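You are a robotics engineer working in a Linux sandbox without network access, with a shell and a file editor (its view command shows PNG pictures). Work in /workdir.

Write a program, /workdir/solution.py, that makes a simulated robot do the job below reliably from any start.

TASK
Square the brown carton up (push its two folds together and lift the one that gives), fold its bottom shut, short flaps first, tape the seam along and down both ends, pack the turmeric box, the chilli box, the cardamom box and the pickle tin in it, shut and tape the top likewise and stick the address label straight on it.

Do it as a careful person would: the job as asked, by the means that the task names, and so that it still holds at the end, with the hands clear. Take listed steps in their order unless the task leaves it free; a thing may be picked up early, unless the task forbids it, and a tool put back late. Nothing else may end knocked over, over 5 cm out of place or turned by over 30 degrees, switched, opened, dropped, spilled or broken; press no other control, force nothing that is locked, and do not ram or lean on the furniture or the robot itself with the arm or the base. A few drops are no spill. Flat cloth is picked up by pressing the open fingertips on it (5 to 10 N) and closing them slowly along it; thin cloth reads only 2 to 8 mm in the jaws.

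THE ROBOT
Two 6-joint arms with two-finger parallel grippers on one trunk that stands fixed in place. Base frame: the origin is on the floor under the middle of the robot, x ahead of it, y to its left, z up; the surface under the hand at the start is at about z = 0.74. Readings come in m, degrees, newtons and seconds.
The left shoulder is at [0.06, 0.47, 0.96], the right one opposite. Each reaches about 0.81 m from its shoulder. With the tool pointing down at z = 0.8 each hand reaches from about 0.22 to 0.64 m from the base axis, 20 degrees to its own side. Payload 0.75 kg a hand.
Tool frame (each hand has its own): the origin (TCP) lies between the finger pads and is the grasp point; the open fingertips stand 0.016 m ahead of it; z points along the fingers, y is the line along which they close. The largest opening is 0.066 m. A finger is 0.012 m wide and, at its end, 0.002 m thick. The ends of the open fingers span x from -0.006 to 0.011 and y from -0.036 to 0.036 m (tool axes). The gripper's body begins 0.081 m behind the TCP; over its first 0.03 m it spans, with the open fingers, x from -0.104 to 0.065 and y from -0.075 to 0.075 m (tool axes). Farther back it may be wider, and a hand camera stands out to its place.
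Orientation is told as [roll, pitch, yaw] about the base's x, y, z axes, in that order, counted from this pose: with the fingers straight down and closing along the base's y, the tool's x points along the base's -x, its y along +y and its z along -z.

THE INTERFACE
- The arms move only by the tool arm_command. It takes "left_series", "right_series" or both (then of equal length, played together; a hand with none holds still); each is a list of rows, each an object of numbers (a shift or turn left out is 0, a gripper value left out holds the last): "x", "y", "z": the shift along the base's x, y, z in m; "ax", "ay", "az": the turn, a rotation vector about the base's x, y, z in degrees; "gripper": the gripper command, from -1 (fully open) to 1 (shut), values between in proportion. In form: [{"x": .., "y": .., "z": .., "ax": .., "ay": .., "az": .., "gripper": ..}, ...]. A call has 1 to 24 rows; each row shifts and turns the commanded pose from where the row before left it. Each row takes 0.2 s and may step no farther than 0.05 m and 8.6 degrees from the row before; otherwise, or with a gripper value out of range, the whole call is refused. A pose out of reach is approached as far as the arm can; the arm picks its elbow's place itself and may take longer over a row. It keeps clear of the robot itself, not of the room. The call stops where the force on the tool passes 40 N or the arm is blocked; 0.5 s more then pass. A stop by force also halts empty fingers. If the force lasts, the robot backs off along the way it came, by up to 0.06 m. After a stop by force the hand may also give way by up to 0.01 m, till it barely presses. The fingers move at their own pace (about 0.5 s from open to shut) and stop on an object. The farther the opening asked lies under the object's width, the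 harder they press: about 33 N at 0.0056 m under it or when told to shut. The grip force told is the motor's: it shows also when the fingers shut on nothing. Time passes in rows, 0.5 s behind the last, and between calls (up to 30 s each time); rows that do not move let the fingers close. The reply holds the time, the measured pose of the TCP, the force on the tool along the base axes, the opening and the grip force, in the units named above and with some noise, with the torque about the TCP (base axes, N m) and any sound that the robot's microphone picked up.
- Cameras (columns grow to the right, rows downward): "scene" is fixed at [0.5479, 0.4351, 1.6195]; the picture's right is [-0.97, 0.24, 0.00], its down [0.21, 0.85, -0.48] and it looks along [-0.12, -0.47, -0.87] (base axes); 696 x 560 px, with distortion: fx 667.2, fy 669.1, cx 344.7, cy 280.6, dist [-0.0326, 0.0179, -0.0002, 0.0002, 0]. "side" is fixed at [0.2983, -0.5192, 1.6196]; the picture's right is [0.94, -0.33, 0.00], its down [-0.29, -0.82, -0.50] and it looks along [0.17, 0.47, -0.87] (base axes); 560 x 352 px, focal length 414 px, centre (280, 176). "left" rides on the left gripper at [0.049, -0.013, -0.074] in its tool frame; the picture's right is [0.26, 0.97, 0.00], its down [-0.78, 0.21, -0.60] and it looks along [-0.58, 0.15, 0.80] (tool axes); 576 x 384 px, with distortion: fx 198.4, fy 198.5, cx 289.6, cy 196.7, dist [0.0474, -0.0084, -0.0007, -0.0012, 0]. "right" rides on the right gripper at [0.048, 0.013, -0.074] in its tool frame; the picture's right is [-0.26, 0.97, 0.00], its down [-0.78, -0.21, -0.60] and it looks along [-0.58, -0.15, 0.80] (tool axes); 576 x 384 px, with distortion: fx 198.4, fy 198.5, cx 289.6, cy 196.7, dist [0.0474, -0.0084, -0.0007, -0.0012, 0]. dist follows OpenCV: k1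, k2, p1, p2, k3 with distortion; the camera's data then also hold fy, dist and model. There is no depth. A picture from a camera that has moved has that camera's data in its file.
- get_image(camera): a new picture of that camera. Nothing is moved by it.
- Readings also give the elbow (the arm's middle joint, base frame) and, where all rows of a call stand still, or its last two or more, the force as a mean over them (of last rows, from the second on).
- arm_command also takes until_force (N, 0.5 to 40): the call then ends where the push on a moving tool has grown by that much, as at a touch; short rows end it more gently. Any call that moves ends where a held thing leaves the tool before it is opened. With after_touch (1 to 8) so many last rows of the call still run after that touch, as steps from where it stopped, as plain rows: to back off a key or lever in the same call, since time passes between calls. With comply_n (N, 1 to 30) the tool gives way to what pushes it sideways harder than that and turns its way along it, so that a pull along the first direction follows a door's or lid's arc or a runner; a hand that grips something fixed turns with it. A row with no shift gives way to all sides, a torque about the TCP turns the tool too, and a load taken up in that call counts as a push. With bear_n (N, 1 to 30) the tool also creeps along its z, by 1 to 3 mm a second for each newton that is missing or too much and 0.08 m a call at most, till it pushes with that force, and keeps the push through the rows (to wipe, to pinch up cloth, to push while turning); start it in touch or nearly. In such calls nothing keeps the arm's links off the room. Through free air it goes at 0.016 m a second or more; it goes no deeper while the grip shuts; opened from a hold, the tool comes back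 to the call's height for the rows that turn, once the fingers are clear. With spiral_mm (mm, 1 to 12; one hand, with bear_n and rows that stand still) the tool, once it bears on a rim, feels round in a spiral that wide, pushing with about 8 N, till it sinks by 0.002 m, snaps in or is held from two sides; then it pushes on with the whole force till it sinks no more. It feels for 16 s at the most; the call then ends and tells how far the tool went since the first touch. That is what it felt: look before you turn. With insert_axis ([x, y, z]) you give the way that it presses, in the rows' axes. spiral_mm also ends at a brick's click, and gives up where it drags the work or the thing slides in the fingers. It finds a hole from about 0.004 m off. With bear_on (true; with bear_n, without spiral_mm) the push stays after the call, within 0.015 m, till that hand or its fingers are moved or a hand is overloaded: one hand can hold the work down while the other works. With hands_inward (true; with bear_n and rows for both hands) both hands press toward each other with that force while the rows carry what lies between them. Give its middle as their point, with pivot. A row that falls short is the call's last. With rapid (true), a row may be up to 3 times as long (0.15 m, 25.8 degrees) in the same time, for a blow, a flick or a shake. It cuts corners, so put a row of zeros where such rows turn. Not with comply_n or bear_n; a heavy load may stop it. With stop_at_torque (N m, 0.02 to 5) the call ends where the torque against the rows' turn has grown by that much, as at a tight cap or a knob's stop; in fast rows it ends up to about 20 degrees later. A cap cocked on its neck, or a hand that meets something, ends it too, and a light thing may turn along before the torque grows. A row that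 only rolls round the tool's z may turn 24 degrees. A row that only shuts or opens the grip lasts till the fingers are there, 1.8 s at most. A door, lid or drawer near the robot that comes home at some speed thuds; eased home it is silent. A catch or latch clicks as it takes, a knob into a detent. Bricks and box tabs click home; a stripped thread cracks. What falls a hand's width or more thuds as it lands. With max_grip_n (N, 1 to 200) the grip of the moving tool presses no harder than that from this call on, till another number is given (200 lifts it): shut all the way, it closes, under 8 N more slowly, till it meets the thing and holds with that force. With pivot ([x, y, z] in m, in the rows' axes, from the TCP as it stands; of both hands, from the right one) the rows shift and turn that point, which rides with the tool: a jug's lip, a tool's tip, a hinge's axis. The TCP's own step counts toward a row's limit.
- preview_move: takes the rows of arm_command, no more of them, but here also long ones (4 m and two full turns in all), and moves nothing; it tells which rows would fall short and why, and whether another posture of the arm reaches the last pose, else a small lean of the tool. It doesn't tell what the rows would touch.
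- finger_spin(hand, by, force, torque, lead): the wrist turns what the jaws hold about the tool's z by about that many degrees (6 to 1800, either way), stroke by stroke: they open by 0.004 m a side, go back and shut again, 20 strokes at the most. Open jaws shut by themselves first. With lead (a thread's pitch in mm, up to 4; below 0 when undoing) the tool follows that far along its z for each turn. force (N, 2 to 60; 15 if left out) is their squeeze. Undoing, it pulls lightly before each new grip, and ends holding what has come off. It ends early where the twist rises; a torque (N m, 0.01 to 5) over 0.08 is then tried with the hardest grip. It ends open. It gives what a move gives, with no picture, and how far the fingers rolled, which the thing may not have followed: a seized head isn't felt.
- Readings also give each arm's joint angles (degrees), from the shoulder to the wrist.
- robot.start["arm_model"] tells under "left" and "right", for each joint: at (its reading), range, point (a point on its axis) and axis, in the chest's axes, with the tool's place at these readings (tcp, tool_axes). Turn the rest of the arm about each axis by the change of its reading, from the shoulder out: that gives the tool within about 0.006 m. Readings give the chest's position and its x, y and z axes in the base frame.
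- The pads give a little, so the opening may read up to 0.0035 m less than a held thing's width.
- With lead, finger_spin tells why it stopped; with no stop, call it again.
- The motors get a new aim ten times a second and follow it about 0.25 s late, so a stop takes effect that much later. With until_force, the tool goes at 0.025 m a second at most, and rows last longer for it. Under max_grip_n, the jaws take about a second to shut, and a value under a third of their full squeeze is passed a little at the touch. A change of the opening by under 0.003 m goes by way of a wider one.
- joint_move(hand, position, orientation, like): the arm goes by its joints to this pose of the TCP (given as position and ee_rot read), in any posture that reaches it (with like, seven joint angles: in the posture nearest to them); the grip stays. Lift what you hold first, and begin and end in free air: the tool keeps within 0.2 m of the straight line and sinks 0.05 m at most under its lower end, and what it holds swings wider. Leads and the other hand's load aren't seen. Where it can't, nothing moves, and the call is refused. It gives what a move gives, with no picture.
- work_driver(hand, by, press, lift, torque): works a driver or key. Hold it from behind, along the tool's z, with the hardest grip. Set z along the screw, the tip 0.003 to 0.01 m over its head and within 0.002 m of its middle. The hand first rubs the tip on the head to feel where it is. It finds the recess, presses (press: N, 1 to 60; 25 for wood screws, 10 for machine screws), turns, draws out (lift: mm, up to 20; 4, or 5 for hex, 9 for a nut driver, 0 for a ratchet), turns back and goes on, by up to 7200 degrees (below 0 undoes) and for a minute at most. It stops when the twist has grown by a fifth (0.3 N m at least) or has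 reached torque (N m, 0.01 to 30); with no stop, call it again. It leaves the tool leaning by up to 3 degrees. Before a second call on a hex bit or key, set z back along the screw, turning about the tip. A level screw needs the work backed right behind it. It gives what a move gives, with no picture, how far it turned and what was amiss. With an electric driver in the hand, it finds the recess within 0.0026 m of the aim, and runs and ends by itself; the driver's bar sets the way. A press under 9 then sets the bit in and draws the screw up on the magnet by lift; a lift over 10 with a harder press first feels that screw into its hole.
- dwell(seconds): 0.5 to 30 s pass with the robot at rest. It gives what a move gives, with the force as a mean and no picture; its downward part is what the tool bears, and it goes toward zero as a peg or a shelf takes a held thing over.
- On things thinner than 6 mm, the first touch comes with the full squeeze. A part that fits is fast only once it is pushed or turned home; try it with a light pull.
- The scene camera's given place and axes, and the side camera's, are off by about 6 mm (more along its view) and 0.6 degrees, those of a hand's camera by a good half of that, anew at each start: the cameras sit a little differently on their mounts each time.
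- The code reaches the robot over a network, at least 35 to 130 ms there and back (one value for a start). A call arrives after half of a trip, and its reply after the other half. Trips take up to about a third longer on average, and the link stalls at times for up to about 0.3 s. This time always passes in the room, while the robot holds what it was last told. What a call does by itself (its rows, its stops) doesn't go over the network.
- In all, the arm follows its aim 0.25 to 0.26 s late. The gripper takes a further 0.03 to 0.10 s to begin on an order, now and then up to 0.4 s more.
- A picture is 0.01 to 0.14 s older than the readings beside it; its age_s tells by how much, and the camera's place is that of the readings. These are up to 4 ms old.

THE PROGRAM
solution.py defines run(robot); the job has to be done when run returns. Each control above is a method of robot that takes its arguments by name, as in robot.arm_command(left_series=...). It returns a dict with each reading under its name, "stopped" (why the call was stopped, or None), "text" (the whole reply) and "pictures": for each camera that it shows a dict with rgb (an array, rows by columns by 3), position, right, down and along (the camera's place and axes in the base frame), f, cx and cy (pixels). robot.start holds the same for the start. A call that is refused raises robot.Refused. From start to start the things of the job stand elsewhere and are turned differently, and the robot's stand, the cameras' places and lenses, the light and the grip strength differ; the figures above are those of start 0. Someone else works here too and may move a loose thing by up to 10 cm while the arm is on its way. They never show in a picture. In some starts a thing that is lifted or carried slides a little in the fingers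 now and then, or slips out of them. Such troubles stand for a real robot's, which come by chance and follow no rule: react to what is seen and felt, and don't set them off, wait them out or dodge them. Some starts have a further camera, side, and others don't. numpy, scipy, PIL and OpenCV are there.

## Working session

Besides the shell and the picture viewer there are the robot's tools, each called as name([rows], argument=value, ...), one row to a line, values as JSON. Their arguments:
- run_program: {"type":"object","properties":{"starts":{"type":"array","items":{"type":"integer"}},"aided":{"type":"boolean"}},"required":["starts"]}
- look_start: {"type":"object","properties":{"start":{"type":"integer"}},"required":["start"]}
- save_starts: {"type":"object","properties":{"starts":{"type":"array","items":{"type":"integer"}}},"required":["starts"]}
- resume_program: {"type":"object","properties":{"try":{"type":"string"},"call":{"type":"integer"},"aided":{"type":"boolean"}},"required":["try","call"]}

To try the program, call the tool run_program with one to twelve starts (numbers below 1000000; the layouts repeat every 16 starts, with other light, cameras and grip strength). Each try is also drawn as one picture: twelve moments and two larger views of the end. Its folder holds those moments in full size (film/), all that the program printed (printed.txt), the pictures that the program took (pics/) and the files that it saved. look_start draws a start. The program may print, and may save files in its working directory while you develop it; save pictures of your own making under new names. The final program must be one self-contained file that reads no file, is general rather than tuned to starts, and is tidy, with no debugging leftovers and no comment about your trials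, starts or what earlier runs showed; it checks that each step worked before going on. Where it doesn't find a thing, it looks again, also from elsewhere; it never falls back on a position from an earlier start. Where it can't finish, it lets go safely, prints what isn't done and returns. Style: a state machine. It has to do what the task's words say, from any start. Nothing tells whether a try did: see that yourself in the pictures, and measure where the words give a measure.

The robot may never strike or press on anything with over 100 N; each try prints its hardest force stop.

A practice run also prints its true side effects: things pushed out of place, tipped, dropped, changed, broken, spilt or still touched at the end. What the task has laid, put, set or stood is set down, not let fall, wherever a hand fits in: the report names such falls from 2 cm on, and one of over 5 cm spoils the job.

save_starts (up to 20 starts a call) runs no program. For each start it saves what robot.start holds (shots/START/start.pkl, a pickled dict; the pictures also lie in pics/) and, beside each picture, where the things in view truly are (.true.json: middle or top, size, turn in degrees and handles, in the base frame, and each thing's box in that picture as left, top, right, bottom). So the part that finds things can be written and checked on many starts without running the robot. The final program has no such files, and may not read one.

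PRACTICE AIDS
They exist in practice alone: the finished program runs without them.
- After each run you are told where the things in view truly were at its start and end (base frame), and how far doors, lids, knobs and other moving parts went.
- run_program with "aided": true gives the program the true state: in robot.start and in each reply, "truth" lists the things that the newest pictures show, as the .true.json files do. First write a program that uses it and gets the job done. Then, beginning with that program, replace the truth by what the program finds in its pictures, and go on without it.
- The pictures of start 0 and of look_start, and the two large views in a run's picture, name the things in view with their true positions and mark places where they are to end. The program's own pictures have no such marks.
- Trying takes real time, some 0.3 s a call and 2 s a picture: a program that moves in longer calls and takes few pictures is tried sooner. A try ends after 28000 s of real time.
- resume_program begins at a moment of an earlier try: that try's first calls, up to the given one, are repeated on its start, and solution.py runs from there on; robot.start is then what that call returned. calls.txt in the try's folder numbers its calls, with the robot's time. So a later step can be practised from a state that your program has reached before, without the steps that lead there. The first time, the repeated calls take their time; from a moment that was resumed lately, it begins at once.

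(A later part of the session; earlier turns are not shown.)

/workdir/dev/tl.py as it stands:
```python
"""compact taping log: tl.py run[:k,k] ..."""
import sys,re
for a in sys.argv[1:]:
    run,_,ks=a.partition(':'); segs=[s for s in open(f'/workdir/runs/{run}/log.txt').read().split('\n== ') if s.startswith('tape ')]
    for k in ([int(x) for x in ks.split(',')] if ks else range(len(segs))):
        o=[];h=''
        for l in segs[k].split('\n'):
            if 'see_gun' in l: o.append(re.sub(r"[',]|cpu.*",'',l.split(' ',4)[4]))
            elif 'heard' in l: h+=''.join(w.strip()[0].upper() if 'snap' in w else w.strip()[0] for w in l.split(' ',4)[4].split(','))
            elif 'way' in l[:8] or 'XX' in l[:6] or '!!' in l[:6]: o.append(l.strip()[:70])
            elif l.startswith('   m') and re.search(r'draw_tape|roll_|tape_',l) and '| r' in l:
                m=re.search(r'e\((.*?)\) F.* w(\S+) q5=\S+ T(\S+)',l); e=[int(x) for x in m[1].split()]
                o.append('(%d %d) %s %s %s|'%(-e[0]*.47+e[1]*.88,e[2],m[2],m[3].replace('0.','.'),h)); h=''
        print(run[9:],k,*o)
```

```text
truly, at the start (base frame, m): brown carton middle [0.509, -0.007, 0.742], turned -90.0 degrees; turmeric box middle [0.318, 0.113, 0.757], turned -31.0 degrees; brown carton inside top [0.464, -0.007, 0.828], turned -90.0 degrees; chilli box middle [0.377, 0.314, 0.757], turned -90.0 degrees; cardamom box middle [0.412, 0.184, 0.755], turned -91.0 degrees; pickle tin middle [0.616, 0.351, 0.761], turned -14.0 degrees; address label middle [0.539, 0.225, 0.815], turned -91.0 degrees; label feeder middle [0.565, 0.225, 0.777], turned -91.0 degrees; brown carton front bottom flap middle [0.415, -0.007, 0.742], turned to 0.0 degrees (shut 90.0, open 0.0); brown carton left bottom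 flap middle [0.419, 0.028, 0.749], turned to 0.0 degrees (shut 90.0, open 0.0); brown carton back bottom flap middle [0.417, -0.177, 0.752], turned to 0.0 degrees (shut 90.0, open 0.0); brown carton right bottom flap middle [0.421, -0.212, 0.745], turned to -0.0 degrees (shut 90.0, open 0.0); brown carton left wall middle [0.509, 0.028, 0.749], turned to 2.0 degrees (shut 90.0, open 0.0); brown carton back wall middle [0.511, -0.177, 0.752], turned to 178.0 degrees (shut 90.0, open 0.0); brown carton right wall middle [0.511, -0.212, 0.745], turned to 2.0 degrees (shut 90.0, open 0.0); brown carton left top flap middle [0.599, 0.029, 0.749], turned to 0.0 degrees (shut 90.0, open 0.0)
truly, at the end (base frame, m): brown carton middle [0.485, -0.139, 0.792], turned -64.0 degrees; address label middle [0.374, -0.2, 0.845], turned -154.0 degrees; brown carton right top flap middle [0.441, -0.251, 0.837], turned to 93.4 degrees (shut 90.0, open 0.0); brown carton back top flap middle [0.37, -0.201, 0.843], turned to 90.2 degrees (shut 90.0, open 0.0); brown carton right wall middle [0.46, -0.289, 0.792], turned to 88.0 degrees (shut 90.0, open 0.0); brown carton back wall middle [0.331, -0.22, 0.792], turned to 92.0 degrees (shut 90.0, open 0.0)
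truly, parts that move: brown carton front bottom flap turns from 90 (shut) to 0 (open) degrees: 0 at the start, -0.8 to 90.3 on the way, 90 at the end; brown carton left bottom flap turns from 90 (shut) to 0 (open) degrees: 0 at the start, 0 to 94.9 on the way, 89.7 at the end; brown carton back bottom flap turns from 90 (shut) to 0 (open) degrees: 0 at the start, -1.7 to 90.3 on the way, 90 at the end; brown carton right bottom flap turns from 90 (shut) to 0 (open) degrees: -0 at the start, -0 to 172 on the way, 89.7 at the end; brown carton left wall turns from 90 (shut) to 0 (open) degrees: 2 at the start, 2 to 135 on the way, 88 at the end; brown carton back wall turns from 90 (shut) to 0 (open) degrees: 178 at the start, 45 to 178 on the way, 92 at the end; brown carton right wall turns from 90 (shut) to 0 (open) degrees: 2 at the start, 2 to 135 on the way, 88 at the end; brown carton left top flap turns from 90 (shut) to 0 (open) degrees: 0 at the start, 0 to 94.7 on the way, 89.9 at the end
No tape on the seam.
The job is done.

start 4: the program ran to its end; ended at 860 s after 522 calls; force stops 0; side effects: pa carton back bottom is still touched; pa carton front bottom is still touched; picture: runs/059_start4/film.png
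truly, at the start (base frame, m): turmeric box middle [0.446, 0.02, 0.757], turned -6.0 degrees; brown carton inside top [0.47, -0.183, 0.828], turned -94.0 degrees; chilli box middle [0.438, 0.157, 0.757], turned 25.0 degrees; cardamom box middle [0.547, 0.028, 0.755], turned -98.0 degrees; pickle tin middle [0.507, 0.291, 0.761], turned -64.0 degrees; address label middle [0.657, 0.147, 0.815], turned -63.0 degrees; brown carton front bottom flap middle [0.421, -0.18, 0.742], turned to 0.0 degrees (shut 90.0, open 0.0); brown carton left bottom flap middle [0.427, -0.145, 0.749], turned to 0.0 degrees (shut 90.0, open 0.0); brown carton back bottom flap middle [0.41, -0.35, 0.752], turned to 0.0 degrees (shut 90.0, open 0.0); brown carton right bottom flap middle [0.412, -0.385, 0.745], turned to -0.0 degrees (shut 90.0, open 0.0); brown carton left wall middle [0.516, -0.151, 0.749], turned to 2.0 degrees (shut 90.0, open 0.0); brown carton back wall middle [0.503, -0.356, 0.752], turned to 178.0 degrees (shut 90.0, open 0.0); brown carton right wall middle [0.501, -0.391, 0.745], turned to 2.0 degrees (shut 90.0, open 0.0); brown carton front top flap middle [0.608, -0.192, 0.742], turned to 0.0 degrees (shut 90.0, open 0.0); brown carton left top flap middle [0.606, -0.157, 0.749], turned to 0.0 degrees (shut 90.0, open 0.0); brown carton back top flap middle [0.597, -0.361, 0.752], turned to 0.0 degrees (shut 90.0, open 0.0)
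truly, at the end (base frame, m): brown carton middle [0.363, -0.242, 0.877], turned -58.0 degrees; turmeric box middle [0.534, 0.196, 0.757], turned 54.0 degrees; brown carton inside top [0.436, -0.196, 0.922], turned -58.0 degrees; chilli box middle [0.415, 0.182, 0.757], turned 24.0 degrees; cardamom box middle [0.4, 0.273, 0.755], turned -98.0 degrees; pickle tin middle [0.507, 0.291, 0.761], turned -64.0 degrees; address label middle [0.657, 0.147, 0.815], turned -63.0 degrees; brown carton left bottom flap middle [0.394, -0.133, 0.923], turned to 90.0 degrees (shut 90.0, open 0.0); brown carton left wall middle [0.373, -0.096, 0.876], turned to 87.8 degrees (shut 90.0, open 0.0); brown carton front bottom flap middle [0.399, -0.219, 0.928], turned to 90.1 degrees (shut 90.0, open 0.0); brown carton back bottom flap middle [0.476, -0.178, 0.928], turned to 90.3 degrees (shut 90.0, open 0.0); brown carton back wall middle [0.513, -0.155, 0.878], turned to 92.2 degrees (shut 90.0, open 0.0); brown carton right bottom flap middle [0.48, -0.264, 0.925], turned to 90.6 degrees (shut 90.0, open 0.0); brown carton front top flap middle [0.363, -0.243, 0.783], turned to -0.7 degrees (shut 90.0, open 0.0); brown carton right wall middle [0.503, -0.302, 0.879], turned to 87.8 degrees (shut 90.0, open 0.0); brown carton right top flap middle [0.504, -0.303, 0.789], turned to -0.0 degrees (shut 90.0, open 0.0)
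truly, parts that move: brown carton front bottom flap turns from 90 (shut) to 0 (open) degrees: 0 at the start, -0.7 to 90.3 on the way, 90.1 at the end; brown carton left bottom flap turns from 90 (shut) to 0 (open) degrees: 0 at the start, 0 to 94.8 on the way, 90 at the end; brown carton back bottom flap turns from 90 (shut) to 0 (open) degrees: 0 at the start, 0 to 90.3 on the way, 90.3 at the end; brown carton right bottom flap turns from 90 (shut) to 0 (open) degrees: -0 at the start, -0 to 172 on the way, 90.6 at the end; brown carton left wall turns from 90 (shut) to 0 (open) degrees: 2 at the start, 2 to 135 on the way, 87.8 at the end; brown carton back wall turns from 90 (shut) to 0 (open) degrees: 178 at the start, 45 to 178 on the way, 92.2 at the end; brown carton right wall turns from 90 (shut) to 0 (open) degrees: 2 at the start, 2 to 135 on the way, 87.8 at the end; brown carton front top flap turns from 90 (shut) to 0 (open) degrees: 0 at the start, -0.7 to 1.8 on the way, -0.7 at the end
No tape on the left end and the seam.
No tape on the seam.
No tape on the seam.
No tape on the seam.
halted

start 7: the program ran to its end; ended at 1060 s after 664 calls; force stops 0; side effects: none; picture: runs/059_start7/film.png
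truly, at the start (base frame, m): brown carton middle [0.501, -0.207, 0.742], turned -101.0 degrees; turmeric box middle [0.395, 0.243, 0.757], turned 103.0 degrees; brown carton inside top [0.457, -0.198, 0.828], turned -101.0 degrees; chilli box middle [0.371, 0.132, 0.757], turned 26.0 degrees; cardamom box middle [0.398, 0.026, 0.755], turned -151.0 degrees; pickle tin middle [0.555, -0.014, 0.761], turned -155.0 degrees; address label middle [0.576, 0.165, 0.815], turned -108.0 degrees; brown carton back bottom flap middle [0.375, -0.355, 0.752], turned to 0.0 degrees (shut 90.0, open 0.0); brown carton front bottom flap middle [0.409, -0.188, 0.742], turned to 0.0 degrees (shut 90.0, open 0.0); brown carton left bottom flap middle [0.42, -0.155, 0.749], turned to 0.0 degrees (shut 90.0, open 0.0); brown carton back wall middle [0.467, -0.374, 0.752], turned to 178.0 degrees (shut 90.0, open 0.0); brown carton right bottom flap middle [0.372, -0.39, 0.745], turned to -0.0 degrees (shut 90.0, open 0.0); brown carton left wall middle [0.508, -0.173, 0.749], turned to 2.0 degrees (shut 90.0, open 0.0); brown carton right wall middle [0.46, -0.408, 0.745], turned to 2.0 degrees (shut 90.0, open 0.0); brown carton back top flap middle [0.559, -0.392, 0.752], turned to 0.0 degrees (shut 90.0, open 0.0); brown carton front top flap middle [0.593, -0.226, 0.742], turned to 0.0 degrees (shut 90.0, open 0.0)
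truly, at the end (base frame, m): brown carton middle [0.489, -0.147, 0.792], turned -63.0 degrees; address label middle [0.377, -0.203, 0.845], turned -154.0 degrees; brown carton right top flap middle [0.447, -0.257, 0.838], turned to 91.7 degrees (shut 90.0, open 0.0); brown carton back top flap middle [0.373, -0.207, 0.843], turned to 90.2 degrees (shut 90.0, open 0.0); brown carton right wall middle [0.467, -0.295, 0.792], turned to 89.6 degrees (shut 90.0, open 0.0); brown carton back wall middle [0.334, -0.227, 0.792], turned to 90.4 degrees (shut 90.0, open 0.0)
truly, parts that move: brown carton back bottom flap turns from 90 (shut) to 0 (open) degrees: 0 at the start, -1.4 to 90.3 on the way, 90.1 at the end; brown carton front bottom flap turns from 90 (shut) to 0 (open) degrees: 0 at the start, 0 to 90.3 on the way, 90.1 at the end; brown carton left bottom flap turns from 90 (shut) to 0 (open) degrees: 0 at the start, 0 to 94.3 on the way, 89.7 at the end; brown carton back wall turns from 90 (shut) to 0 (open) degrees: 178 at the start, 45 to 178 on the way, 90.4 at the end; brown carton right bottom flap turns from 90 (shut) to 0 (open) degrees: -0 at the start, -0 to 172 on the way, 89.7 at the end; brown carton left wall turns from 90 (shut) to 0 (open) degrees: 2 at the start, 2 to 135 on the way, 89.6 at the end; brown carton right wall turns from 90 (shut) to 0 (open) degrees: 2 at the start, 2 to 135 on the way, 89.6 at the end; brown carton back top flap turns from 90 (shut) to 0 (open) degrees: 0 at the start, -0.9 to 90.3 on the way, 90.2 at the end
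The job is done.

start 9: the program ran to its end; ended at 1140 s after 748 calls; force stops 0; side effects: none; picture: runs/059_start9/film.png
truly, at the start (base frame, m): brown carton middle [0.477, -0.238, 0.742], turned -88.0 degrees; turmeric box middle [0.329, 0.003, 0.757], turned -82.0 degrees; brown carton inside top [0.433, -0.24, 0.828], turned -88.0 degrees; chilli box middle [0.366, 0.199, 0.757], turned -50.0 degrees; cardamom box middle [0.461, -0.011, 0.755], turned -56.0 degrees; pickle tin middle [0.49, 0.088, 0.761], turned -39.0 degrees; address label middle [0.581, -0.005, 0.815], turned -93.0 degrees; brown carton left bottom flap middle [0.386, -0.206, 0.749], turned to 0.0 degrees (shut 90.0, open 0.0); brown carton front bottom flap middle [0.384, -0.242, 0.742], turned to 0.0 degrees (shut 90.0, open 0.0); brown carton left wall middle [0.476, -0.203, 0.749], turned to 2.0 degrees (shut 90.0, open 0.0); brown carton back bottom flap middle [0.39, -0.411, 0.752], turned to 0.0 degrees (shut 90.0, open 0.0); label feeder middle [0.607, -0.006, 0.777], turned -93.0 degrees; brown carton left top flap middle [0.566, -0.2, 0.749], turned to 0.0 degrees (shut 90.0, open 0.0); brown carton back wall middle [0.483, -0.408, 0.752], turned to 178.0 degrees (shut 90.0, open 0.0); brown carton front top flap middle [0.571, -0.235, 0.742], turned to 0.0 degrees (shut 90.0, open 0.0); brown carton right bottom flap middle [0.395, -0.446, 0.745], turned to -0.0 degrees (shut 90.0, open 0.0)
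truly, at the end (base frame, m): brown carton middle [0.487, -0.153, 0.792], turned -66.0 degrees; address label middle [0.366, -0.199, 0.845], turned -157.0 degrees; brown carton right top flap middle [0.44, -0.264, 0.839], turned to 90.8 degrees (shut 90.0, open 0.0); brown carton back top flap middle [0.371, -0.212, 0.843], turned to 90.3 degrees (shut 90.0, open 0.0); brown carton right wall middle [0.459, -0.302, 0.792], turned to 87.7 degrees (shut 90.0, open 0.0); brown carton back wall middle [0.331, -0.23, 0.792], turned to 92.3 degrees (shut 90.0, open 0.0)
truly, parts that move: brown carton left bottom flap turns from 90 (shut) to 0 (open) degrees: 0 at the start, 0 to 94.3 on the way, 89.7 at the end; brown carton front bottom flap turns from 90 (shut) to 0 (open) degrees: 0 at the start, -0.1 to 90.3 on the way, 90 at the end; brown carton left wall turns from 90 (shut) to 0 (open) degrees: 2 at the start, 2 to 135 on the way, 87.7 at the end; brown carton back bottom flap turns from 90 (shut) to 0 (open) degrees: 0 at the start, 0 to 90.3 on the way, 90 at the end; brown carton left top flap turns from 90 (shut) to 0 (open) degrees: 0 at the start, 0 to 94.3 on the way, 90 at the end; brown carton back wall turns from 90 (shut) to 0 (open) degrees: 178 at the start, 45 to 178 on the way, 92.3 at the end; brown carton front top flap turns from 90 (shut) to 0 (open) degrees: 0 at the start, -0.8 to 90.3 on the way, 90.2 at the end; brown carton right bottom flap turns from 90 (shut) to 0 (open) degrees: -0 at the start, -0 to 172 on the way, 89.7 at the end
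Trouble in pack: a move leads out of reach.
No tape on the seam.
The job is done.

start 11: the program ran to its end; ended at 830 s after 530 calls; force stops 0; side effects: pa carton front top is still touched; pa gun is still touched; picture: runs/059_start11/film.png
truly, at the start (base frame, m): brown carton middle [0.446, -0.085, 0.742], turned -90.0 degrees; turmeric box middle [0.285, 0.101, 0.757], turned -86.0 degrees; brown carton inside top [0.401, -0.085, 0.828], turned -90.0 degrees; chilli box middle [0.465, 0.156, 0.757], turned -125.0 degrees; cardamom box middle [0.471, 0.298, 0.755], turned 8.0 degrees; pickle tin middle [0.367, 0.317, 0.761], turned -64.0 degrees; address label middle [0.566, 0.165, 0.815], turned -90.0 degrees; brown carton left bottom flap middle [0.356, -0.05, 0.749], turned to 0.0 degrees (shut 90.0, open 0.0); brown carton front bottom flap middle [0.352, -0.085, 0.742], turned to 0.0 degrees (shut 90.0, open 0.0); brown carton left wall middle [0.446, -0.05, 0.749], turned to 2.0 degrees (shut 90.0, open 0.0); brown carton back bottom flap middle [0.352, -0.255, 0.752], turned to 0.0 degrees (shut 90.0, open 0.0); brown carton left top flap middle [0.536, -0.05, 0.749], turned to 0.0 degrees (shut 90.0, open 0.0); brown carton front top flap middle [0.54, -0.085, 0.742], turned to 0.0 degrees (shut 90.0, open 0.0); brown carton back wall middle [0.446, -0.255, 0.752], turned to 178.0 degrees (shut 90.0, open 0.0); brown carton right bottom flap middle [0.356, -0.29, 0.745], turned to -0.0 degrees (shut 90.0, open 0.0); brown carton right wall middle [0.446, -0.29, 0.745], turned to 2.0 degrees (shut 90.0, open 0.0)
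truly, at the end (base frame, m): brown carton middle [0.494, -0.151, 0.792], turned -65.0 degrees; address label middle [0.566, 0.165, 0.815], turned -90.0 degrees; brown carton left top flap middle [0.385, -0.119, 0.839], turned to 90.0 degrees (shut 90.0, open 0.0); red tape gun middle [0.305, 0.03, 0.879], turned -84.0 degrees; brown carton front top flap middle [0.455, -0.169, 0.843], turned to 90.3 degrees (shut 90.0, open 0.0); brown carton left wall middle [0.365, -0.081, 0.792], turned to 87.7 degrees (shut 90.0, open 0.0); brown carton back top flap middle [0.379, -0.213, 0.843], turned to 90.2 degrees (shut 90.0, open 0.0); brown carton back wall middle [0.34, -0.231, 0.792], turned to 92.3 degrees (shut 90.0, open 0.0); brown carton right wall middle [0.469, -0.301, 0.792], turned to 87.7 degrees (shut 90.0, open 0.0); label feeder middle [0.592, 0.165, 0.777], turned -90.0 degrees; carton leaflet middle [0.795, -0.17, 0.873], turned -90.0 degrees
truly, parts that move: brown carton left bottom flap turns from 90 (shut) to 0 (open) degrees: 0 at the start, 0 to 95.2 on the way, 89.7 at the end; brown carton front bottom flap turns from 90 (shut) to 0 (open) degrees: 0 at the start, -0.4 to 90.3 on the way, 90 at the end; brown carton left wall turns from 90 (shut) to 0 (open) degrees: 2 at the start, 2 to 135 on the way, 87.7 at the end; brown carton back bottom flap turns from 90 (shut) to 0 (open) degrees: 0 at the start, -0.6 to 90.3 on the way, 90 at the end; brown carton left top flap turns from 90 (shut) to 0 (open) degrees: 0 at the start, 0 to 94.3 on the way, 90 at the end; brown carton front top flap turns from 90 (shut) to 0 (open) degrees: 0 at the start, 0 to 90.3 on the way, 90.3 at the end; brown carton back wall turns from 90 (shut) to 0 (open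) degrees: 178 at the start, 45 to 178 on the way, 92.3 at the end; brown carton right bottom flap turns from 90 (shut) to 0 (open) degrees: -0 at the start, -0 to 172 on the way, 89.7 at the end
Trouble in tape: a move leads out of reach.
Trouble in recover: no free way for the right arm.
Trouble in recover: no free way for the right arm.
halted

start 15: the program ran to its end; ended at 638 s after 418 calls; force stops 0; side effects: none; picture: runs/059_start15/film.png
truly, at the start (base frame, m): brown carton middle [0.403, -0.124, 0.742], turned -78.0 degrees; turmeric box middle [0.382, 0.075, 0.757], turned 25.0 degrees; brown carton inside top [0.359, -0.133, 0.828], turned -78.0 degrees; chilli box middle [0.39, 0.241, 0.757], turned -168.0 degrees; cardamom box middle [0.561, 0.114, 0.755], turned 73.0 degrees; pickle tin middle [0.496, 0.277, 0.761], turned -88.0 degrees; address label middle [0.593, 0.254, 0.815], turned -94.0 degrees; brown carton left bottom flap middle [0.308, -0.108, 0.749], turned to 0.0 degrees (shut 90.0, open 0.0); brown carton left wall middle [0.396, -0.09, 0.749], turned to 2.0 degrees (shut 90.0, open 0.0); brown carton front bottom flap middle [0.311, -0.143, 0.742], turned to 0.0 degrees (shut 90.0, open 0.0); brown carton left top flap middle [0.484, -0.072, 0.749], turned to 0.0 degrees (shut 90.0, open 0.0); brown carton front top flap middle [0.495, -0.106, 0.742], turned to 0.0 degrees (shut 90.0, open 0.0); brown carton back bottom flap middle [0.345, -0.31, 0.752], turned to 0.0 degrees (shut 90.0, open 0.0); brown carton back wall middle [0.437, -0.291, 0.752], turned to 178.0 degrees (shut 90.0, open 0.0); brown carton back top flap middle [0.529, -0.272, 0.752], turned to 0.0 degrees (shut 90.0, open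 0.0)
truly, at the end (base frame, m): brown carton middle [0.527, -0.218, 0.792], turned -92.0 degrees; turmeric box middle [0.488, -0.144, 0.764], turned 90.0 degrees; chilli box middle [0.396, -0.147, 0.764], turned -90.0 degrees; cardamom box middle [0.493, -0.231, 0.761], turned 88.0 degrees; pickle tin middle [0.496, 0.277, 0.761], turned -88.0 degrees; address label middle [0.593, 0.254, 0.815], turned -94.0 degrees; label feeder middle [0.619, 0.253, 0.777], turned -94.0 degrees; brown carton right top flap middle [0.435, -0.34, 0.882], turned to -0.0 degrees (shut 90.0, open 0.0); brown carton back top flap middle [0.353, -0.218, 0.886], turned to 0.6 degrees (shut 90.0, open 0.0); brown carton left wall middle [0.444, -0.096, 0.792], turned to 87.7 degrees (shut 90.0, open 0.0); brown carton left top flap middle [0.444, -0.096, 0.882], turned to 0.0 degrees (shut 90.0, open 0.0); brown carton right wall middle [0.435, -0.34, 0.792], turned to 87.7 degrees (shut 90.0, open 0.0); brown carton front top flap middle [0.526, -0.218, 0.886], turned to 0.6 degrees (shut 90.0, open 0.0); brown carton back wall middle [0.353, -0.218, 0.792], turned to 92.3 degrees (shut 90.0, open 0.0)
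truly, parts that move: brown carton left bottom flap turns from 90 (shut) to 0 (open) degrees: 0 at the start, 0 to 93.9 on the way, 89.8 at the end; brown carton left wall turns from 90 (shut) to 0 (open) degrees: 2 at the start, 2 to 135 on the way, 87.7 at the end; brown carton front bottom flap turns from 90 (shut) to 0 (open) degrees: 0 at the start, 0 to 90.3 on the way, 90.1 at the end; brown carton left top flap turns from 90 (shut) to 0 (open) degrees: 0 at the start, 0 to 0 on the way, 0 at the end; brown carton front top flap turns from 90 (shut) to 0 (open) degrees: 0 at the start, 0 to 1.2 on the way, 0.6 at the end; brown carton back bottom flap turns from 90 (shut) to 0 (open) degrees: 0 at the start, 0 to 90.3 on the way, 90.1 at the end; brown carton back wall turns from 90 (shut) to 0 (open) degrees: 178 at the start, 45 to 178 on the way, 92.3 at the end; brown carton back top flap turns from 90 (shut) to 0 (open) degrees: 0 at the start, -0.1 to 0.6 on the way, 0.6 at the end
Trouble in pack: the pickle tin is not in sight.
Trouble in pack: the pickle tin is not in sight.
Trouble in pack: the pickle tin is not in sight.
halted

start 37: the program ran to its end; ended at 995 s after 654 calls; force stops 0; side effects: none; picture: runs/059_start37/film.png
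truly, at the start (base frame, m): brown carton middle [0.531, -0.216, 0.742], turned -98.0 degrees; turmeric box middle [0.413, -0.015, 0.757], turned 93.0 degrees; brown carton inside top [0.487, -0.21, 0.828], turned -98.0 degrees; chilli box middle [0.358, 0.141, 0.757], turned -142.0 degrees; cardamom box middle [0.497, 0.106, 0.755], turned 18.0 degrees; pickle tin middle [0.574, 0.2, 0.761], turned 134.0 degrees; address label middle [0.616, 0.065, 0.815], turned -90.0 degrees; brown carton left bottom flap middle [0.447, -0.169, 0.749], turned to 0.0 degrees (shut 90.0, open 0.0); brown carton front bottom flap middle [0.438, -0.203, 0.742], turned to 0.0 degrees (shut 90.0, open 0.0); brown carton back bottom flap middle [0.415, -0.371, 0.752], turned to 0.0 degrees (shut 90.0, open 0.0); brown carton left wall middle [0.536, -0.181, 0.749], turned to 2.0 degrees (shut 90.0, open 0.0); brown carton back wall middle [0.508, -0.384, 0.752], turned to 178.0 degrees (shut 90.0, open 0.0); brown carton left top flap middle [0.625, -0.194, 0.749], turned to 0.0 degrees (shut 90.0, open 0.0); brown carton front top flap middle [0.624, -0.229, 0.742], turned to 0.0 degrees (shut 90.0, open 0.0); brown carton back top flap middle [0.601, -0.397, 0.752], turned to 0.0 degrees (shut 90.0, open 0.0)
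truly, at the end (base frame, m): brown carton middle [0.49, -0.146, 0.792], turned -64.0 degrees; address label middle [0.376, -0.207, 0.845], turned -154.0 degrees; brown carton right top flap middle [0.447, -0.258, 0.836], turned to 94.7 degrees (shut 90.0, open 0.0); brown carton back top flap middle [0.375, -0.208, 0.843], turned to 90.2 degrees (shut 90.0, open 0.0); brown carton right wall middle [0.467, -0.296, 0.792], turned to 88.1 degrees (shut 90.0, open 0.0); brown carton back wall middle [0.336, -0.227, 0.792], turned to 91.9 degrees (shut 90.0, open 0.0)
truly, parts that move: brown carton left bottom flap turns from 90 (shut) to 0 (open) degrees: 0 at the start, 0 to 94.7 on the way, 89.7 at the end; brown carton front bottom flap turns from 90 (shut) to 0 (open) degrees: 0 at the start, -0.4 to 90.3 on the way, 90 at the end; brown carton back bottom flap turns from 90 (shut) to 0 (open) degrees: 0 at the start, 0 to 90.3 on the way, 90 at the end; brown carton left wall turns from 90 (shut) to 0 (open) degrees: 2 at the start, 2 to 135 on the way, 88.1 at the end; brown carton back wall turns from 90 (shut) to 0 (open) degrees: 178 at the start, 45 to 178 on the way, 91.9 at the end; brown carton left top flap turns from 90 (shut) to 0 (open) degrees: 0 at the start, 0 to 94.6 on the way, 89.9 at the end; brown carton front top flap turns from 90 (shut) to 0 (open) degrees: 0 at the start, 0 to 90.3 on the way, 90.2 at the end; brown carton back top flap turns from 90 (shut) to 0 (open) degrees: 0 at the start, -0.7 to 90.3 on the way, 90.2 at the end
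The job is done.

start 40: the program ran to its end; ended at 1072 s after 671 calls; force stops 0; side effects: none; picture: runs/059_start40/film.png
truly, at the start (base frame, m): brown carton middle [0.482, -0.207, 0.742], turned -96.0 degrees; turmeric box middle [0.327, 0.05, 0.757], turned -159.0 degrees; brown carton inside top [0.438, -0.202, 0.828], turned -96.0 degrees; chilli box middle [0.321, 0.176, 0.757], turned 78.0 degrees; cardamom box middle [0.462, -0.01, 0.755], turned 115.0 degrees; pickle tin middle [0.481, 0.164, 0.761], turned 77.0 degrees; address label middle [0.572, 0.028, 0.815], turned -100.0 degrees; brown carton left bottom flap middle [0.397, -0.162, 0.749], turned to 0.0 degrees (shut 90.0, open 0.0); brown carton front bottom flap middle [0.389, -0.197, 0.742], turned to 0.0 degrees (shut 90.0, open 0.0); brown carton left wall middle [0.486, -0.172, 0.749], turned to 2.0 degrees (shut 90.0, open 0.0); brown carton back bottom flap middle [0.37, -0.366, 0.752], turned to 0.0 degrees (shut 90.0, open 0.0); brown carton back wall middle [0.463, -0.376, 0.752], turned to 178.0 degrees (shut 90.0, open 0.0); brown carton left top flap middle [0.575, -0.182, 0.749], turned to 0.0 degrees (shut 90.0, open 0.0); brown carton front top flap middle [0.575, -0.218, 0.742], turned to 0.0 degrees (shut 90.0, open 0.0); label feeder middle [0.598, 0.023, 0.777], turned -100.0 degrees; brown carton back top flap middle [0.557, -0.386, 0.752], turned to -0.1 degrees (shut 90.0, open 0.0)
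truly, at the end (base frame, m): brown carton middle [0.487, -0.137, 0.792], turned -64.0 degrees; address label middle [0.377, -0.199, 0.845], turned -154.0 degrees; brown carton right top flap middle [0.444, -0.249, 0.838], turned to 91.8 degrees (shut 90.0, open 0.0); brown carton back top flap middle [0.373, -0.2, 0.843], turned to 90.2 degrees (shut 90.0, open 0.0); brown carton right wall middle [0.464, -0.287, 0.792], turned to 88.1 degrees (shut 90.0, open 0.0); brown carton back wall middle [0.334, -0.218, 0.792], turned to 91.9 degrees (shut 90.0, open 0.0)
truly, parts that move: brown carton left bottom flap turns from 90 (shut) to 0 (open) degrees: 0 at the start, 0 to 95 on the way, 89.7 at the end; brown carton front bottom flap turns from 90 (shut) to 0 (open) degrees: 0 at the start, 0 to 90.3 on the way, 90 at the end; brown carton left wall turns from 90 (shut) to 0 (open) degrees: 2 at the start, 2 to 135 on the way, 88.1 at the end; brown carton back bottom flap turns from 90 (shut) to 0 (open) degrees: 0 at the start, 0 to 90.3 on the way, 90.1 at the end; brown carton back wall turns from 90 (shut) to 0 (open) degrees: 178 at the start, 45 to 178 on the way, 91.9 at the end; brown carton left top flap turns from 90 (shut) to 0 (open) degrees: 0 at the start, 0 to 94.4 on the way, 89.9 at the end; brown carton front top flap turns from 90 (shut) to 0 (open) degrees: 0 at the start, -0.5 to 90.3 on the way, 90.2 at the end; brown carton back top flap turns from 90 (shut) to 0 (open) degrees: -0.1 at the start, -0.1 to 90.3 on the way, 90.2 at the end
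Trouble in square_up: the carton is not in sight.
The job is done.

start 42: the program ran to its end; ended at 926 s after 622 calls; force stops 0; side effects: none; picture: runs/059_start42/film.png
truly, at the start (base frame, m): brown carton middle [0.39, -0.167, 0.742], turned -80.0 degrees; turmeric box middle [0.323, 0.042, 0.757], turned 47.0 degrees; brown carton inside top [0.346, -0.174, 0.828], turned -80.0 degrees; chilli box middle [0.364, 0.286, 0.757], turned 94.0 degrees; cardamom box middle [0.481, 0.057, 0.755], turned -59.0 degrees; pickle tin middle [0.34, 0.173, 0.761], turned -124.0 degrees; address label middle [0.621, 0.108, 0.815], turned -113.0 degrees; brown carton left wall middle [0.384, -0.132, 0.749], turned to 2.0 degrees (shut 90.0, open 0.0); brown carton left bottom flap middle [0.295, -0.148, 0.749], turned to 0.0 degrees (shut 90.0, open 0.0); brown carton front bottom flap middle [0.298, -0.183, 0.742], turned to 0.0 degrees (shut 90.0, open 0.0); brown carton left top flap middle [0.473, -0.116, 0.749], turned to 0.0 degrees (shut 90.0, open 0.0); brown carton front top flap middle [0.483, -0.15, 0.742], turned to 0.0 degrees (shut 90.0, open 0.0); brown carton back wall middle [0.42, -0.334, 0.752], turned to 178.0 degrees (shut 90.0, open 0.0); brown carton back bottom flap middle [0.327, -0.35, 0.752], turned to 0.0 degrees (shut 90.0, open 0.0); brown carton back top flap middle [0.512, -0.318, 0.752], turned to 0.0 degrees (shut 90.0, open 0.0); brown carton right wall middle [0.426, -0.369, 0.745], turned to 2.0 degrees (shut 90.0, open 0.0)
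truly, at the end (base frame, m): brown carton middle [0.488, -0.145, 0.792], turned -65.0 degrees; address label middle [0.37, -0.204, 0.845], turned -153.0 degrees; brown carton right top flap middle [0.443, -0.257, 0.838], turned to 91.2 degrees (shut 90.0, open 0.0); brown carton back top flap middle [0.373, -0.206, 0.843], turned to 90.2 degrees (shut 90.0, open 0.0); brown carton right wall middle [0.463, -0.295, 0.792], turned to 88.0 degrees (shut 90.0, open 0.0); brown carton back wall middle [0.334, -0.224, 0.792], turned to 92.0 degrees (shut 90.0, open 0.0)
truly, parts that move: brown carton left wall turns from 90 (shut) to 0 (open) degrees: 2 at the start, 2 to 135 on the way, 88 at the end; brown carton left bottom flap turns from 90 (shut) to 0 (open) degrees: 0 at the start, 0 to 94.9 on the way, 89.7 at the end; brown carton front bottom flap turns from 90 (shut) to 0 (open) degrees: 0 at the start, -0.3 to 90.3 on the way, 90 at the end; brown carton left top flap turns from 90 (shut) to 0 (open) degrees: 0 at the start, 0 to 95 on the way, 90 at the end; brown carton front top flap turns from 90 (shut) to 0 (open) degrees: 0 at the start, -0.6 to 90.3 on the way, 90.2 at the end; brown carton back wall turns from 90 (shut) to 0 (open) degrees: 178 at the start, 45 to 178 on the way, 92 at the end; brown carton back bottom flap turns from 90 (shut) to 0 (open) degrees: 0 at the start, -1.7 to 90.3 on the way, 90 at the end; brown carton back top flap turns from 90 (shut) to 0 (open) degrees: 0 at the start, -0.9 to 90.3 on the way, 90.2 at the end
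The job is done.
```

```bash
cd /workdir; cp -r src bak/src_059; python3 dev/tl.py 059_start{0,1,2,3,4,7,9,11,37,40,42} | sed 's/((.*\]) //' | cut -c1-215
```

```text
0 0  (-1 -1) 21.7 -.37 rr| (-8 4) 21.7 .13 | (-1 -1) 21.7 .55 | (-4 -1) 21.7 .50 rr| (-3 0) 21.7 .20 rrr| way 0 (-7 -2) 21.7 .51 r| (3 2) 22.0 .65 r| (-13 -2) 22.0 .52 r| (12 -1) 21.6 .21 S|
0 1  (0 0) 19.8 -.19 rrr| (-8 3) 19.7 .18 | (-2 0) 19.7 .36 | (-5 -1) 19.7 .43 rr| (-3 -1) 19.7 .22 rrr| way 3 (-6 0) 19.3 .37 r| (1 1) 19.7 .86 r| (-4 3) 19.7 .87 r| (10 3) 20.2 .30 S|
1 0  (-1 2) 20.5 -.34 rr| (-14 5) 20.2 .04 | (-1 0) 20.7 .46 r| (-1 -1) 20.2 .39 rr| (14 -10) 20.3 .37 S| way 0 (5 -12) 19.4 .47 | (4 2) 19.6 .64 r| (-11 2) 20.1 .62 r| (9 3) 19.2 .21 S|
1 1  (-2 -1) 22.0 -.38 r| (-9 2) 21.9 .08 S| (0 -15) 22.0 .41 | XX Trouble('the roller slid off the edge') ['tape:1962', 'draw_tape:17
1 2  (-1 -1) 21.7 -.38 rr| (-9 1) 21.7 .07 | (-1 -2) 21.7 .44 | (-2 -3) 21.7 .34 S| (0 -8) 21.8 .29 | way 0 (-5 0) 21.9 .41 | (2 2) 23.4 .59 | (-23 1) 23.3 .63 | (8 2) 22.1 .21 |
1 3  (0 -1) 22.0 -.25 r| (-9 1) 21.9 .10 | (2 -8) 21.9 .50 | (-1 -10) 21.9 .24 S| (0 -9) 21.9 .26 | way 0 (-4 2) 21.5 .45 | (1 2) 22.7 .49 | (-24 3) 22.6 .52 | (7 3) 21.8 .21 |
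1 4
2 0  (0 -1) 19.6 -.45 rr| (-10 1) 19.6 .14 | (0 0) 19.6 .61 r| (-2 0) 19.6 .36 rrr| (1 -1) 19.7 .46 rrr| way 0 (-4 2) 19.7 .51 r| (3 0) 20.0 .68 r| (-7 -2) 20.0 .65 r| (8 0) 20.2 .25 S|
2 1  (0 -1) 19.8 -.35 rr| (-7 3) 19.8 .18 | (0 -3) 19.7 .52 r| (-2 -4) 19.7 .51 rr| (-2 -4) 19.7 .28 rrr| way 3 (-8 -5) 19.7 .42 r| (1 0) 19.8 .77 r| (-7 3) 20.2 .68 r| (7 3) 20.1 .21 S|
3 0  (0 0) 21.7 -.30 rr| (-9 2) 21.7 .15 | (0 -1) 21.7 .41 r| (0 -3) 21.7 .43 rrr| (0 -3) 21.7 .23 rrr| way 0 (-4 -3) 21.7 .45 r| (2 1) 22.1 .64 r| (-11 -2) 22.2 .48 r| (10 2) 21.5 .20 S|
3 1  (0 2) 21.9 -.35 rrr| (-8 4) 22.0 .14 | (-1 -2) 21.9 .38 r| (-3 -3) 21.7 .39 rr| (0 -4) 21.7 .32 r| way 3 (-5 0) 21.6 .33 S| (3 0) 22.0 .78 r| (-9 3) 22.1 .65 rSr| (10 3) 20.8 .23 S|
3 2  (0 -2) 22.5 -.27 rrr| (-4 3) 21.5 .12 | (1 -3) 21.5 .45 r| (0 -4) 21.5 .54 rr| (0 -4) 21.5 .31 rrr| way 3 (-5 -7) 21.5 .49 r| (2 0) 23.7 .82 r| (-19 5) 23.6 .93 | (8 6) 22.0 .16 S|
4 0  (0 1) 21.8 -.46 rrr| (-7 4) 21.8 .08 | (-1 -3) 22.1 .50 | (-2 -8) 22.1 .14 S| (1 -12) 22.3 .26 | way 0 (-5 0) 21.9 .46 | (2 2) 23.5 .45 | (-20 -1) 23.4 .47 | (12 2) 22.0 .21 |
4 1  (0 0) 22.1 -.34 r| (-9 2) 21.8 .10 | (0 -2) 22.3 .47 r| (-1 -7) 21.6 .33 | (1 -10) 22.6 .29 S| way 0 (-4 -4) 22.0 .47 | (1 2) 25.7 .68 r| (-27 7) 25.7 .69 | (8 7) 22.1 .20 S|
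4 2  (2 0) 21.7 -.43 rr| (-5 4) 21.7 .08 | (0 -4) 22.4 .50 | (0 -9) 22.1 .29 S| (0 -13) 22.4 .25 | way 0 (-4 -1) 21.6 .41 | (1 1) 23.1 .55 | (-31 6) 23.0 .35 | (10 0) 22.0 .22 |
4 3  (0 2) 21.7 -.32 rrS| (-4 5) 21.6 .06 | (2 -10) 22.2 .41 | (-4 -10) 22.0 .24 | (1 -13) 22.3 .27 | way 0 (-5 1) 21.8 .43 | (3 1) 23.9 .49 | (-26 6) 23.9 .34 | (9 2) 22.2 .18 |
4 4
7 0  (0 2) 21.4 -.51 rr| (-4 3) 21.4 .11 | (-2 0) 21.8 .38 | (-4 0) 21.8 .50 rrr| (-3 1) 21.8 .23 rrr| way 0 (-6 -3) 21.8 .50 r| (1 1) 22.6 .64 r| (-10 0) 23.0 .66 r| (8 1) 23.0 .16 S|
7 1  (-4 1) 23.3 -.26 rr| (-4 3) 21.7 .14 | (-2 0) 21.7 .43 r| (-4 1) 21.7 .51 rr| (-1 1) 21.7 .29 rrrr| way 1 (-8 1) 21.8 .47 r| (1 -1) 23.9 .74 r| (-10 1) 23.3 .70 rSr| (7 0) 23.6 .20 S|
9 0  (0 0) 21.8 -.44 rr| (-9 3) 21.8 .13 | (0 -1) 21.8 .49 | (0 -1) 21.8 .41 rr| (0 -1) 21.8 .30 rrr| way 0 (-4 -5) 21.8 .49 r| (2 4) 21.8 .71 r| (-4 4) 21.5 .58 r| (9 5) 21.5 .16 S|
9 1  (0 3) 21.7 -.25 rr| (-8 6) 21.6 .12 | (-1 -2) 21.6 .30 r| (-3 -3) 21.6 .42 r| (-1 -3) 21.6 .27 S| way 1 (-6 2) 21.6 .37 | (1 4) 21.9 .77 r| (-13 1) 21.9 .59 | (8 1) 21.9 .23 S|
9 2  (0 1) 22.2 -.22 rr| (-9 3) 21.4 .16 | (0 -2) 21.3 .39 r| (0 -4) 21.3 .48 rr| (0 -3) 21.3 .33 rrr| way 1 (-8 1) 21.3 .43 r| (0 3) 22.8 .82 r| (-23 2) 22.8 .73 | (8 0) 20.6 .24 S|
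11 0  (1 2) 21.7 -.39 rr| (-9 6) 21.7 .09 | (-1 1) 21.7 .42 | (0 0) 21.7 .47 rr| (0 -1) 21.7 .49 rrr| way 0 (-5 1) 22.0 .48 r| (5 1) 23.1 .68 r| (-9 -1) 23.1 .64 | (10 -1) 22.5 .19 S|
11 1  (3 3) 18.9 -.34 rr| (-2 6) 18.4 .06 | (2 -1) 18.6 .51 r| (-3 -3) 18.6 .57 | (0 -2) 18.5 .37 S| way 1 (-7 -4) 18.5 .52 | (2 0) 20.0 .79 r| (-19 4) 19.9 .62 | (-19 4) 19.9 .62 | XX Trouble('a move leads out of r
37 0  (0 -1) 21.6 -.32 rr| (-9 3) 21.6 .14 | (-1 0) 21.6 .39 r| (0 -1) 21.6 .30 rr| (-1 0) 21.6 .23 rrrr| way 0 (-7 0) 21.6 .43 r| (1 2) 22.2 .52 r| (-14 -3) 22.0 .62 r| (11 0) 21.6 .21 S|
37 1  (0 1) 21.7 -.36 rr| (-9 4) 21.9 .17 | (-2 -2) 21.9 .37 r| (-3 -3) 21.9 .48 rr| (-3 -2) 21.9 .30 rrr| way 3 (-7 -6) 21.9 .47 | (2 0) 23.4 .82 r| (-12 4) 23.4 .77 | (9 5) 21.7 .21 S|
40 0  (0 1) 21.8 -.36 rr| (-7 2) 21.8 .14 | (-1 0) 21.8 .46 | (-2 -1) 21.8 .47 rrr| (0 -1) 21.8 .31 rrr| way 0 (-5 -3) 21.8 .46 r| (3 1) 21.8 .58 r| (-15 2) 22.1 .47 r| (10 3) 21.6 .18 S|
40 1  (-1 0) 22.1 -.26 rr| (-10 2) 21.6 .14 | (-2 5) 21.9 .53 r| (-1 3) 21.8 .63 rr| (-1 4) 21.8 .35 rrr| way 2 (-4 -4) 21.6 .45 r| (0 0) 23.7 .86 r| (-9 4) 23.8 .82 Sr| (7 5) 22.0 .21 S|
42 0  (0 0) 21.9 -.40 rr| (-7 4) 21.9 .12 | (-1 -1) 22.1 .41 | (-2 -2) 22.1 .54 rr| (0 -2) 22.1 .38 rrr| way 0 (-7 -4) 21.8 .48 r| (3 0) 23.2 .65 r| (-12 0) 24.0 .75 | (12 1) 21.8 .22 S|
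42 1  (-1 -1) 22.7 -.26 rr| (-9 1) 21.8 .08 | (0 -2) 22.2 .49 r| (-2 -4) 22.2 .56 rr| (0 -3) 22.2 .44 rrr| way 1 (-7 -3) 22.0 .44 | (2 -1) 24.2 .71 r| (-16 -1) 24.1 .66 Sr| (10 2) 22.0 .20 S|
```

```bash
cd /workdir; cat dev/f1.py; python3 dev/f1.py 059_start1 059_start4 059_start3 059_start9 059_start0
```

```text
import sys
exec(open('/workdir/dev/J.py').read())
rows=[]
for a in sys.argv[1:]:
    run,_,ks=a.partition(':')
    cs=[int(l.split()[1]) for l in logline(run,'  tape_gaps ')]; verd=[l.split(' ',4)[4].split('cpu')[0] for l in logline(run,'  tape_gaps ')]
    for k in ([int(x) for x in ks.split(',')] if ks else range(len(cs))):
        im=np.clip(faces(run,cs[k],1100),0,255).astype(np.uint8)[20:-20].copy(); cv2.putText(im,'%s #%d %s'%(run[4:],k,verd[k].replace('the ','')),(110,12),0,.4,(255,255,255),1); rows.append(np.pad(im,((2,2),(4,4),(0,0))))
while len(rows)%3: rows.append(rows[0]*0)
cv2.imwrite('/workdir/v/a.png',np.vstack([np.hstack(rows[i:i+3]) for i in range(0,len(rows),3)])[...,::-1])
```

View /workdir/v/a.png

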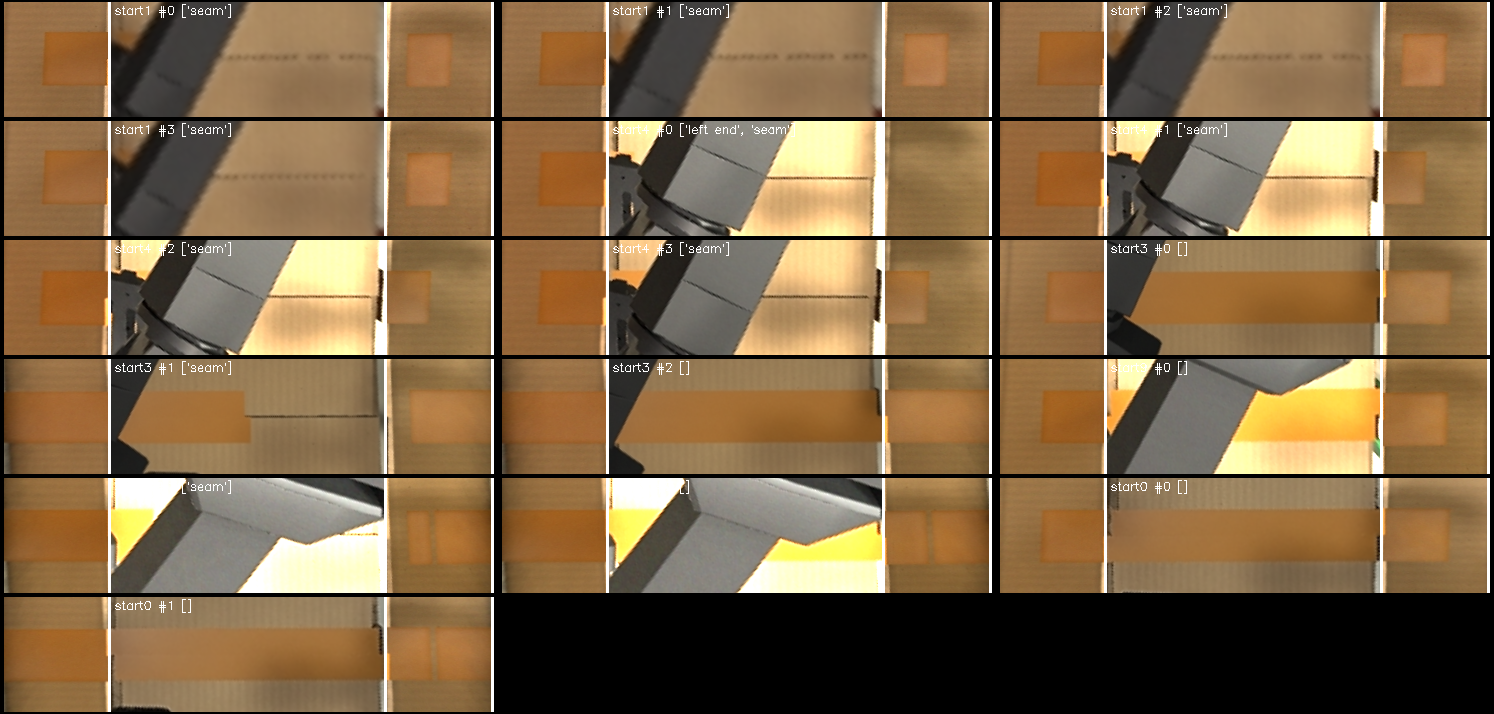

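```bash
cd /workdir; grep -B3 -A7 "XX" runs/059_start11/log.txt | head -14 | cut -c1-210; echo; grep -B4 -A1 "XX" runs/059_start9/log.txt | cut -c1-210;  echo; grep -B3 "XX" /tmp/dry/71/log.txt | head -4| cut -c1-210; echo; grep "pickle tin\|XX" runs/059_start15/log.txt | cut -c1-170; echo;  grep -B3 "XX" runs/059_start40/log.txt | cut -c1-250
```

```text
   m 525 draw_tape:1775 | l (436 -90 851) e(-3 1 0) F[0 -1 18] w10.2 q5=52 T0.00 | r (369 -80 830) e(13 -14 2) F[-1 23 -10] w20.0 q5=-84 T0.79
   m 526 draw_tape:1776 | r (369 -81 805) e(13 -15 4) F[-4 -12 0] w19.9 q5=-84 T0.62
   m 526 draw_tape:1777 | r (369 -81 805) e(13 -15 4) F[-4 -12 0] w19.9 q5=-84 T0.62
  XX Trouble('a move leads out of reach') ['tape:1962', 'draw_tape:1777', 'move:417']
== recover call 526 t 823.8 cpu 52
   m 528 let_go:2024 | r (370 -81 804) e(14 -15 3) F[-4 -12 0] w19.9 q5=-84 T0.60
  XX Trouble('no free way for the right arm') ['recover:2040', 'let_go:2025', 'put_gun_back:1693', 'swing:482', 'free_way:477']
== recover call 528 t 825.8 cpu 54
   m 530 let_go:2024 | r (370 -81 803) e(14 -14 3) F[-4 -9 0] w19.9 q5=-84 T0.66
  XX Trouble('no free way for the right arm') ['recover:2040', 'let_go:2025', 'put_gun_back:1693', 'swing:482', 'free_way:477']
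== recover call 530 t 829.6 cpu 56
== END call 530 t 829.6

   a 339 lift_good:1266 r (307 18 815) e(2 1 -1) [72 63 34 -24 100 119] 5.4s
  see 342 chilli box moved 0.9 Good (323 -2) yaw -49.8 sup 0.94 n 179 doubt (3 4) cpu 0.0  | true (318 -5 757) y-50.0 t0
   m 343 lift_good:1270 | r (316 4 786) e(-1 -1 1) F[6 18 -4] w65.8 q5=92 T-0.09
   m 343 lift_good:1272 | r (316 4 786) e(-1 -1 1) F[6 18 -4] w65.8 q5=92 T-0.09
  XX Trouble('a move leads out of reach') ['pack:1995', 'lift_good:1272', 'move_one:424', 'move:417']
== recover call 343 t 520.1 cpu 37

   m 63 lift_good:1279 | r (568 -10 815) e(0 0 0) F[0 0 -1] w56.0 q5=31 T0.01
   a 64 put_down:1284 r (521 50 800) e(0 0 0) [52 59 50 -22 36 36] 1.2s
   m 64 put_down:1285 | r (521 50 800) e(0 0 0) F[0 0 -1] w56.0 q5=36 T0.01
  XX Trouble('a move leads out of reach') ['make_room:1909', 'park:1335', 'relocate:1317', 'put_down:1285', 'move_one:424', 'move:417']

  found pickle tin Good (493 278) yaw 0.0 sup 0.77 n 370 doubt (3 3) cpu 1.1
    pickle tin Good (493 278) yaw 0.0
  see 358 pickle tin NOT SURE Good (493 280) yaw 0.0 sup 0.46 n 33 doubt (13 7) cpu 0.4  | true (496 277 761) y-88.0 t0
  XX Trouble('the pickle tin is not in sight') ['pack:1997', 'hand_over:1350', 'relocate:1316', 'lift_good:1267', 'see:1206']
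  see 388 pickle tin NOT SURE Good (492 279) yaw 0.0 sup 0.28 n 27 doubt (12 7) cpu 0.4  | true (496 277 761) y-88.0 t0
  XX Trouble('the pickle tin is not in sight') ['pack:1997', 'hand_over:1350', 'relocate:1316', 'lift_good:1267', 'see:1206']
  see 418 pickle tin NOT SURE Good (492 279) yaw 0.0 sup 0.27 n 24 doubt (12 8) cpu 0.4  | true (496 277 761) y-88.0 t0
  XX Trouble('the pickle tin is not in sight') ['pack:1997', 'hand_over:1350', 'relocate:1316', 'lift_good:1267', 'see:1206']

   m 103 bend_square:1489 | l (372 -49 747) e(1 -2 -1) F[-5 5 6] w49.8 q5=34 T-0.04 | r (361 -327 911) e(4 -2 3) F[6 3 0] w49.9 q5=57 T0.06
   m 104 bend_square:1491 | l (373 -32 799) e(0 -4 1) F[5 -7 -8] w50.0 q5=35 T0.05 | r (362 -346 960) e(6 -2 2) F[0 1 -4] w49.9 q5=67 T0.01
  see 108 carton NOT SURE Tube (317 -350) yaw -16.2 corner 53.2 sup 0.14 n 51 doubt (18 26) cpu 0.9  | true (378 -172 742) y-92.0 t0
  XX Trouble('the carton is not in sight') ['square_up:1925', 'bend_square:1493', 'see:1206']
```

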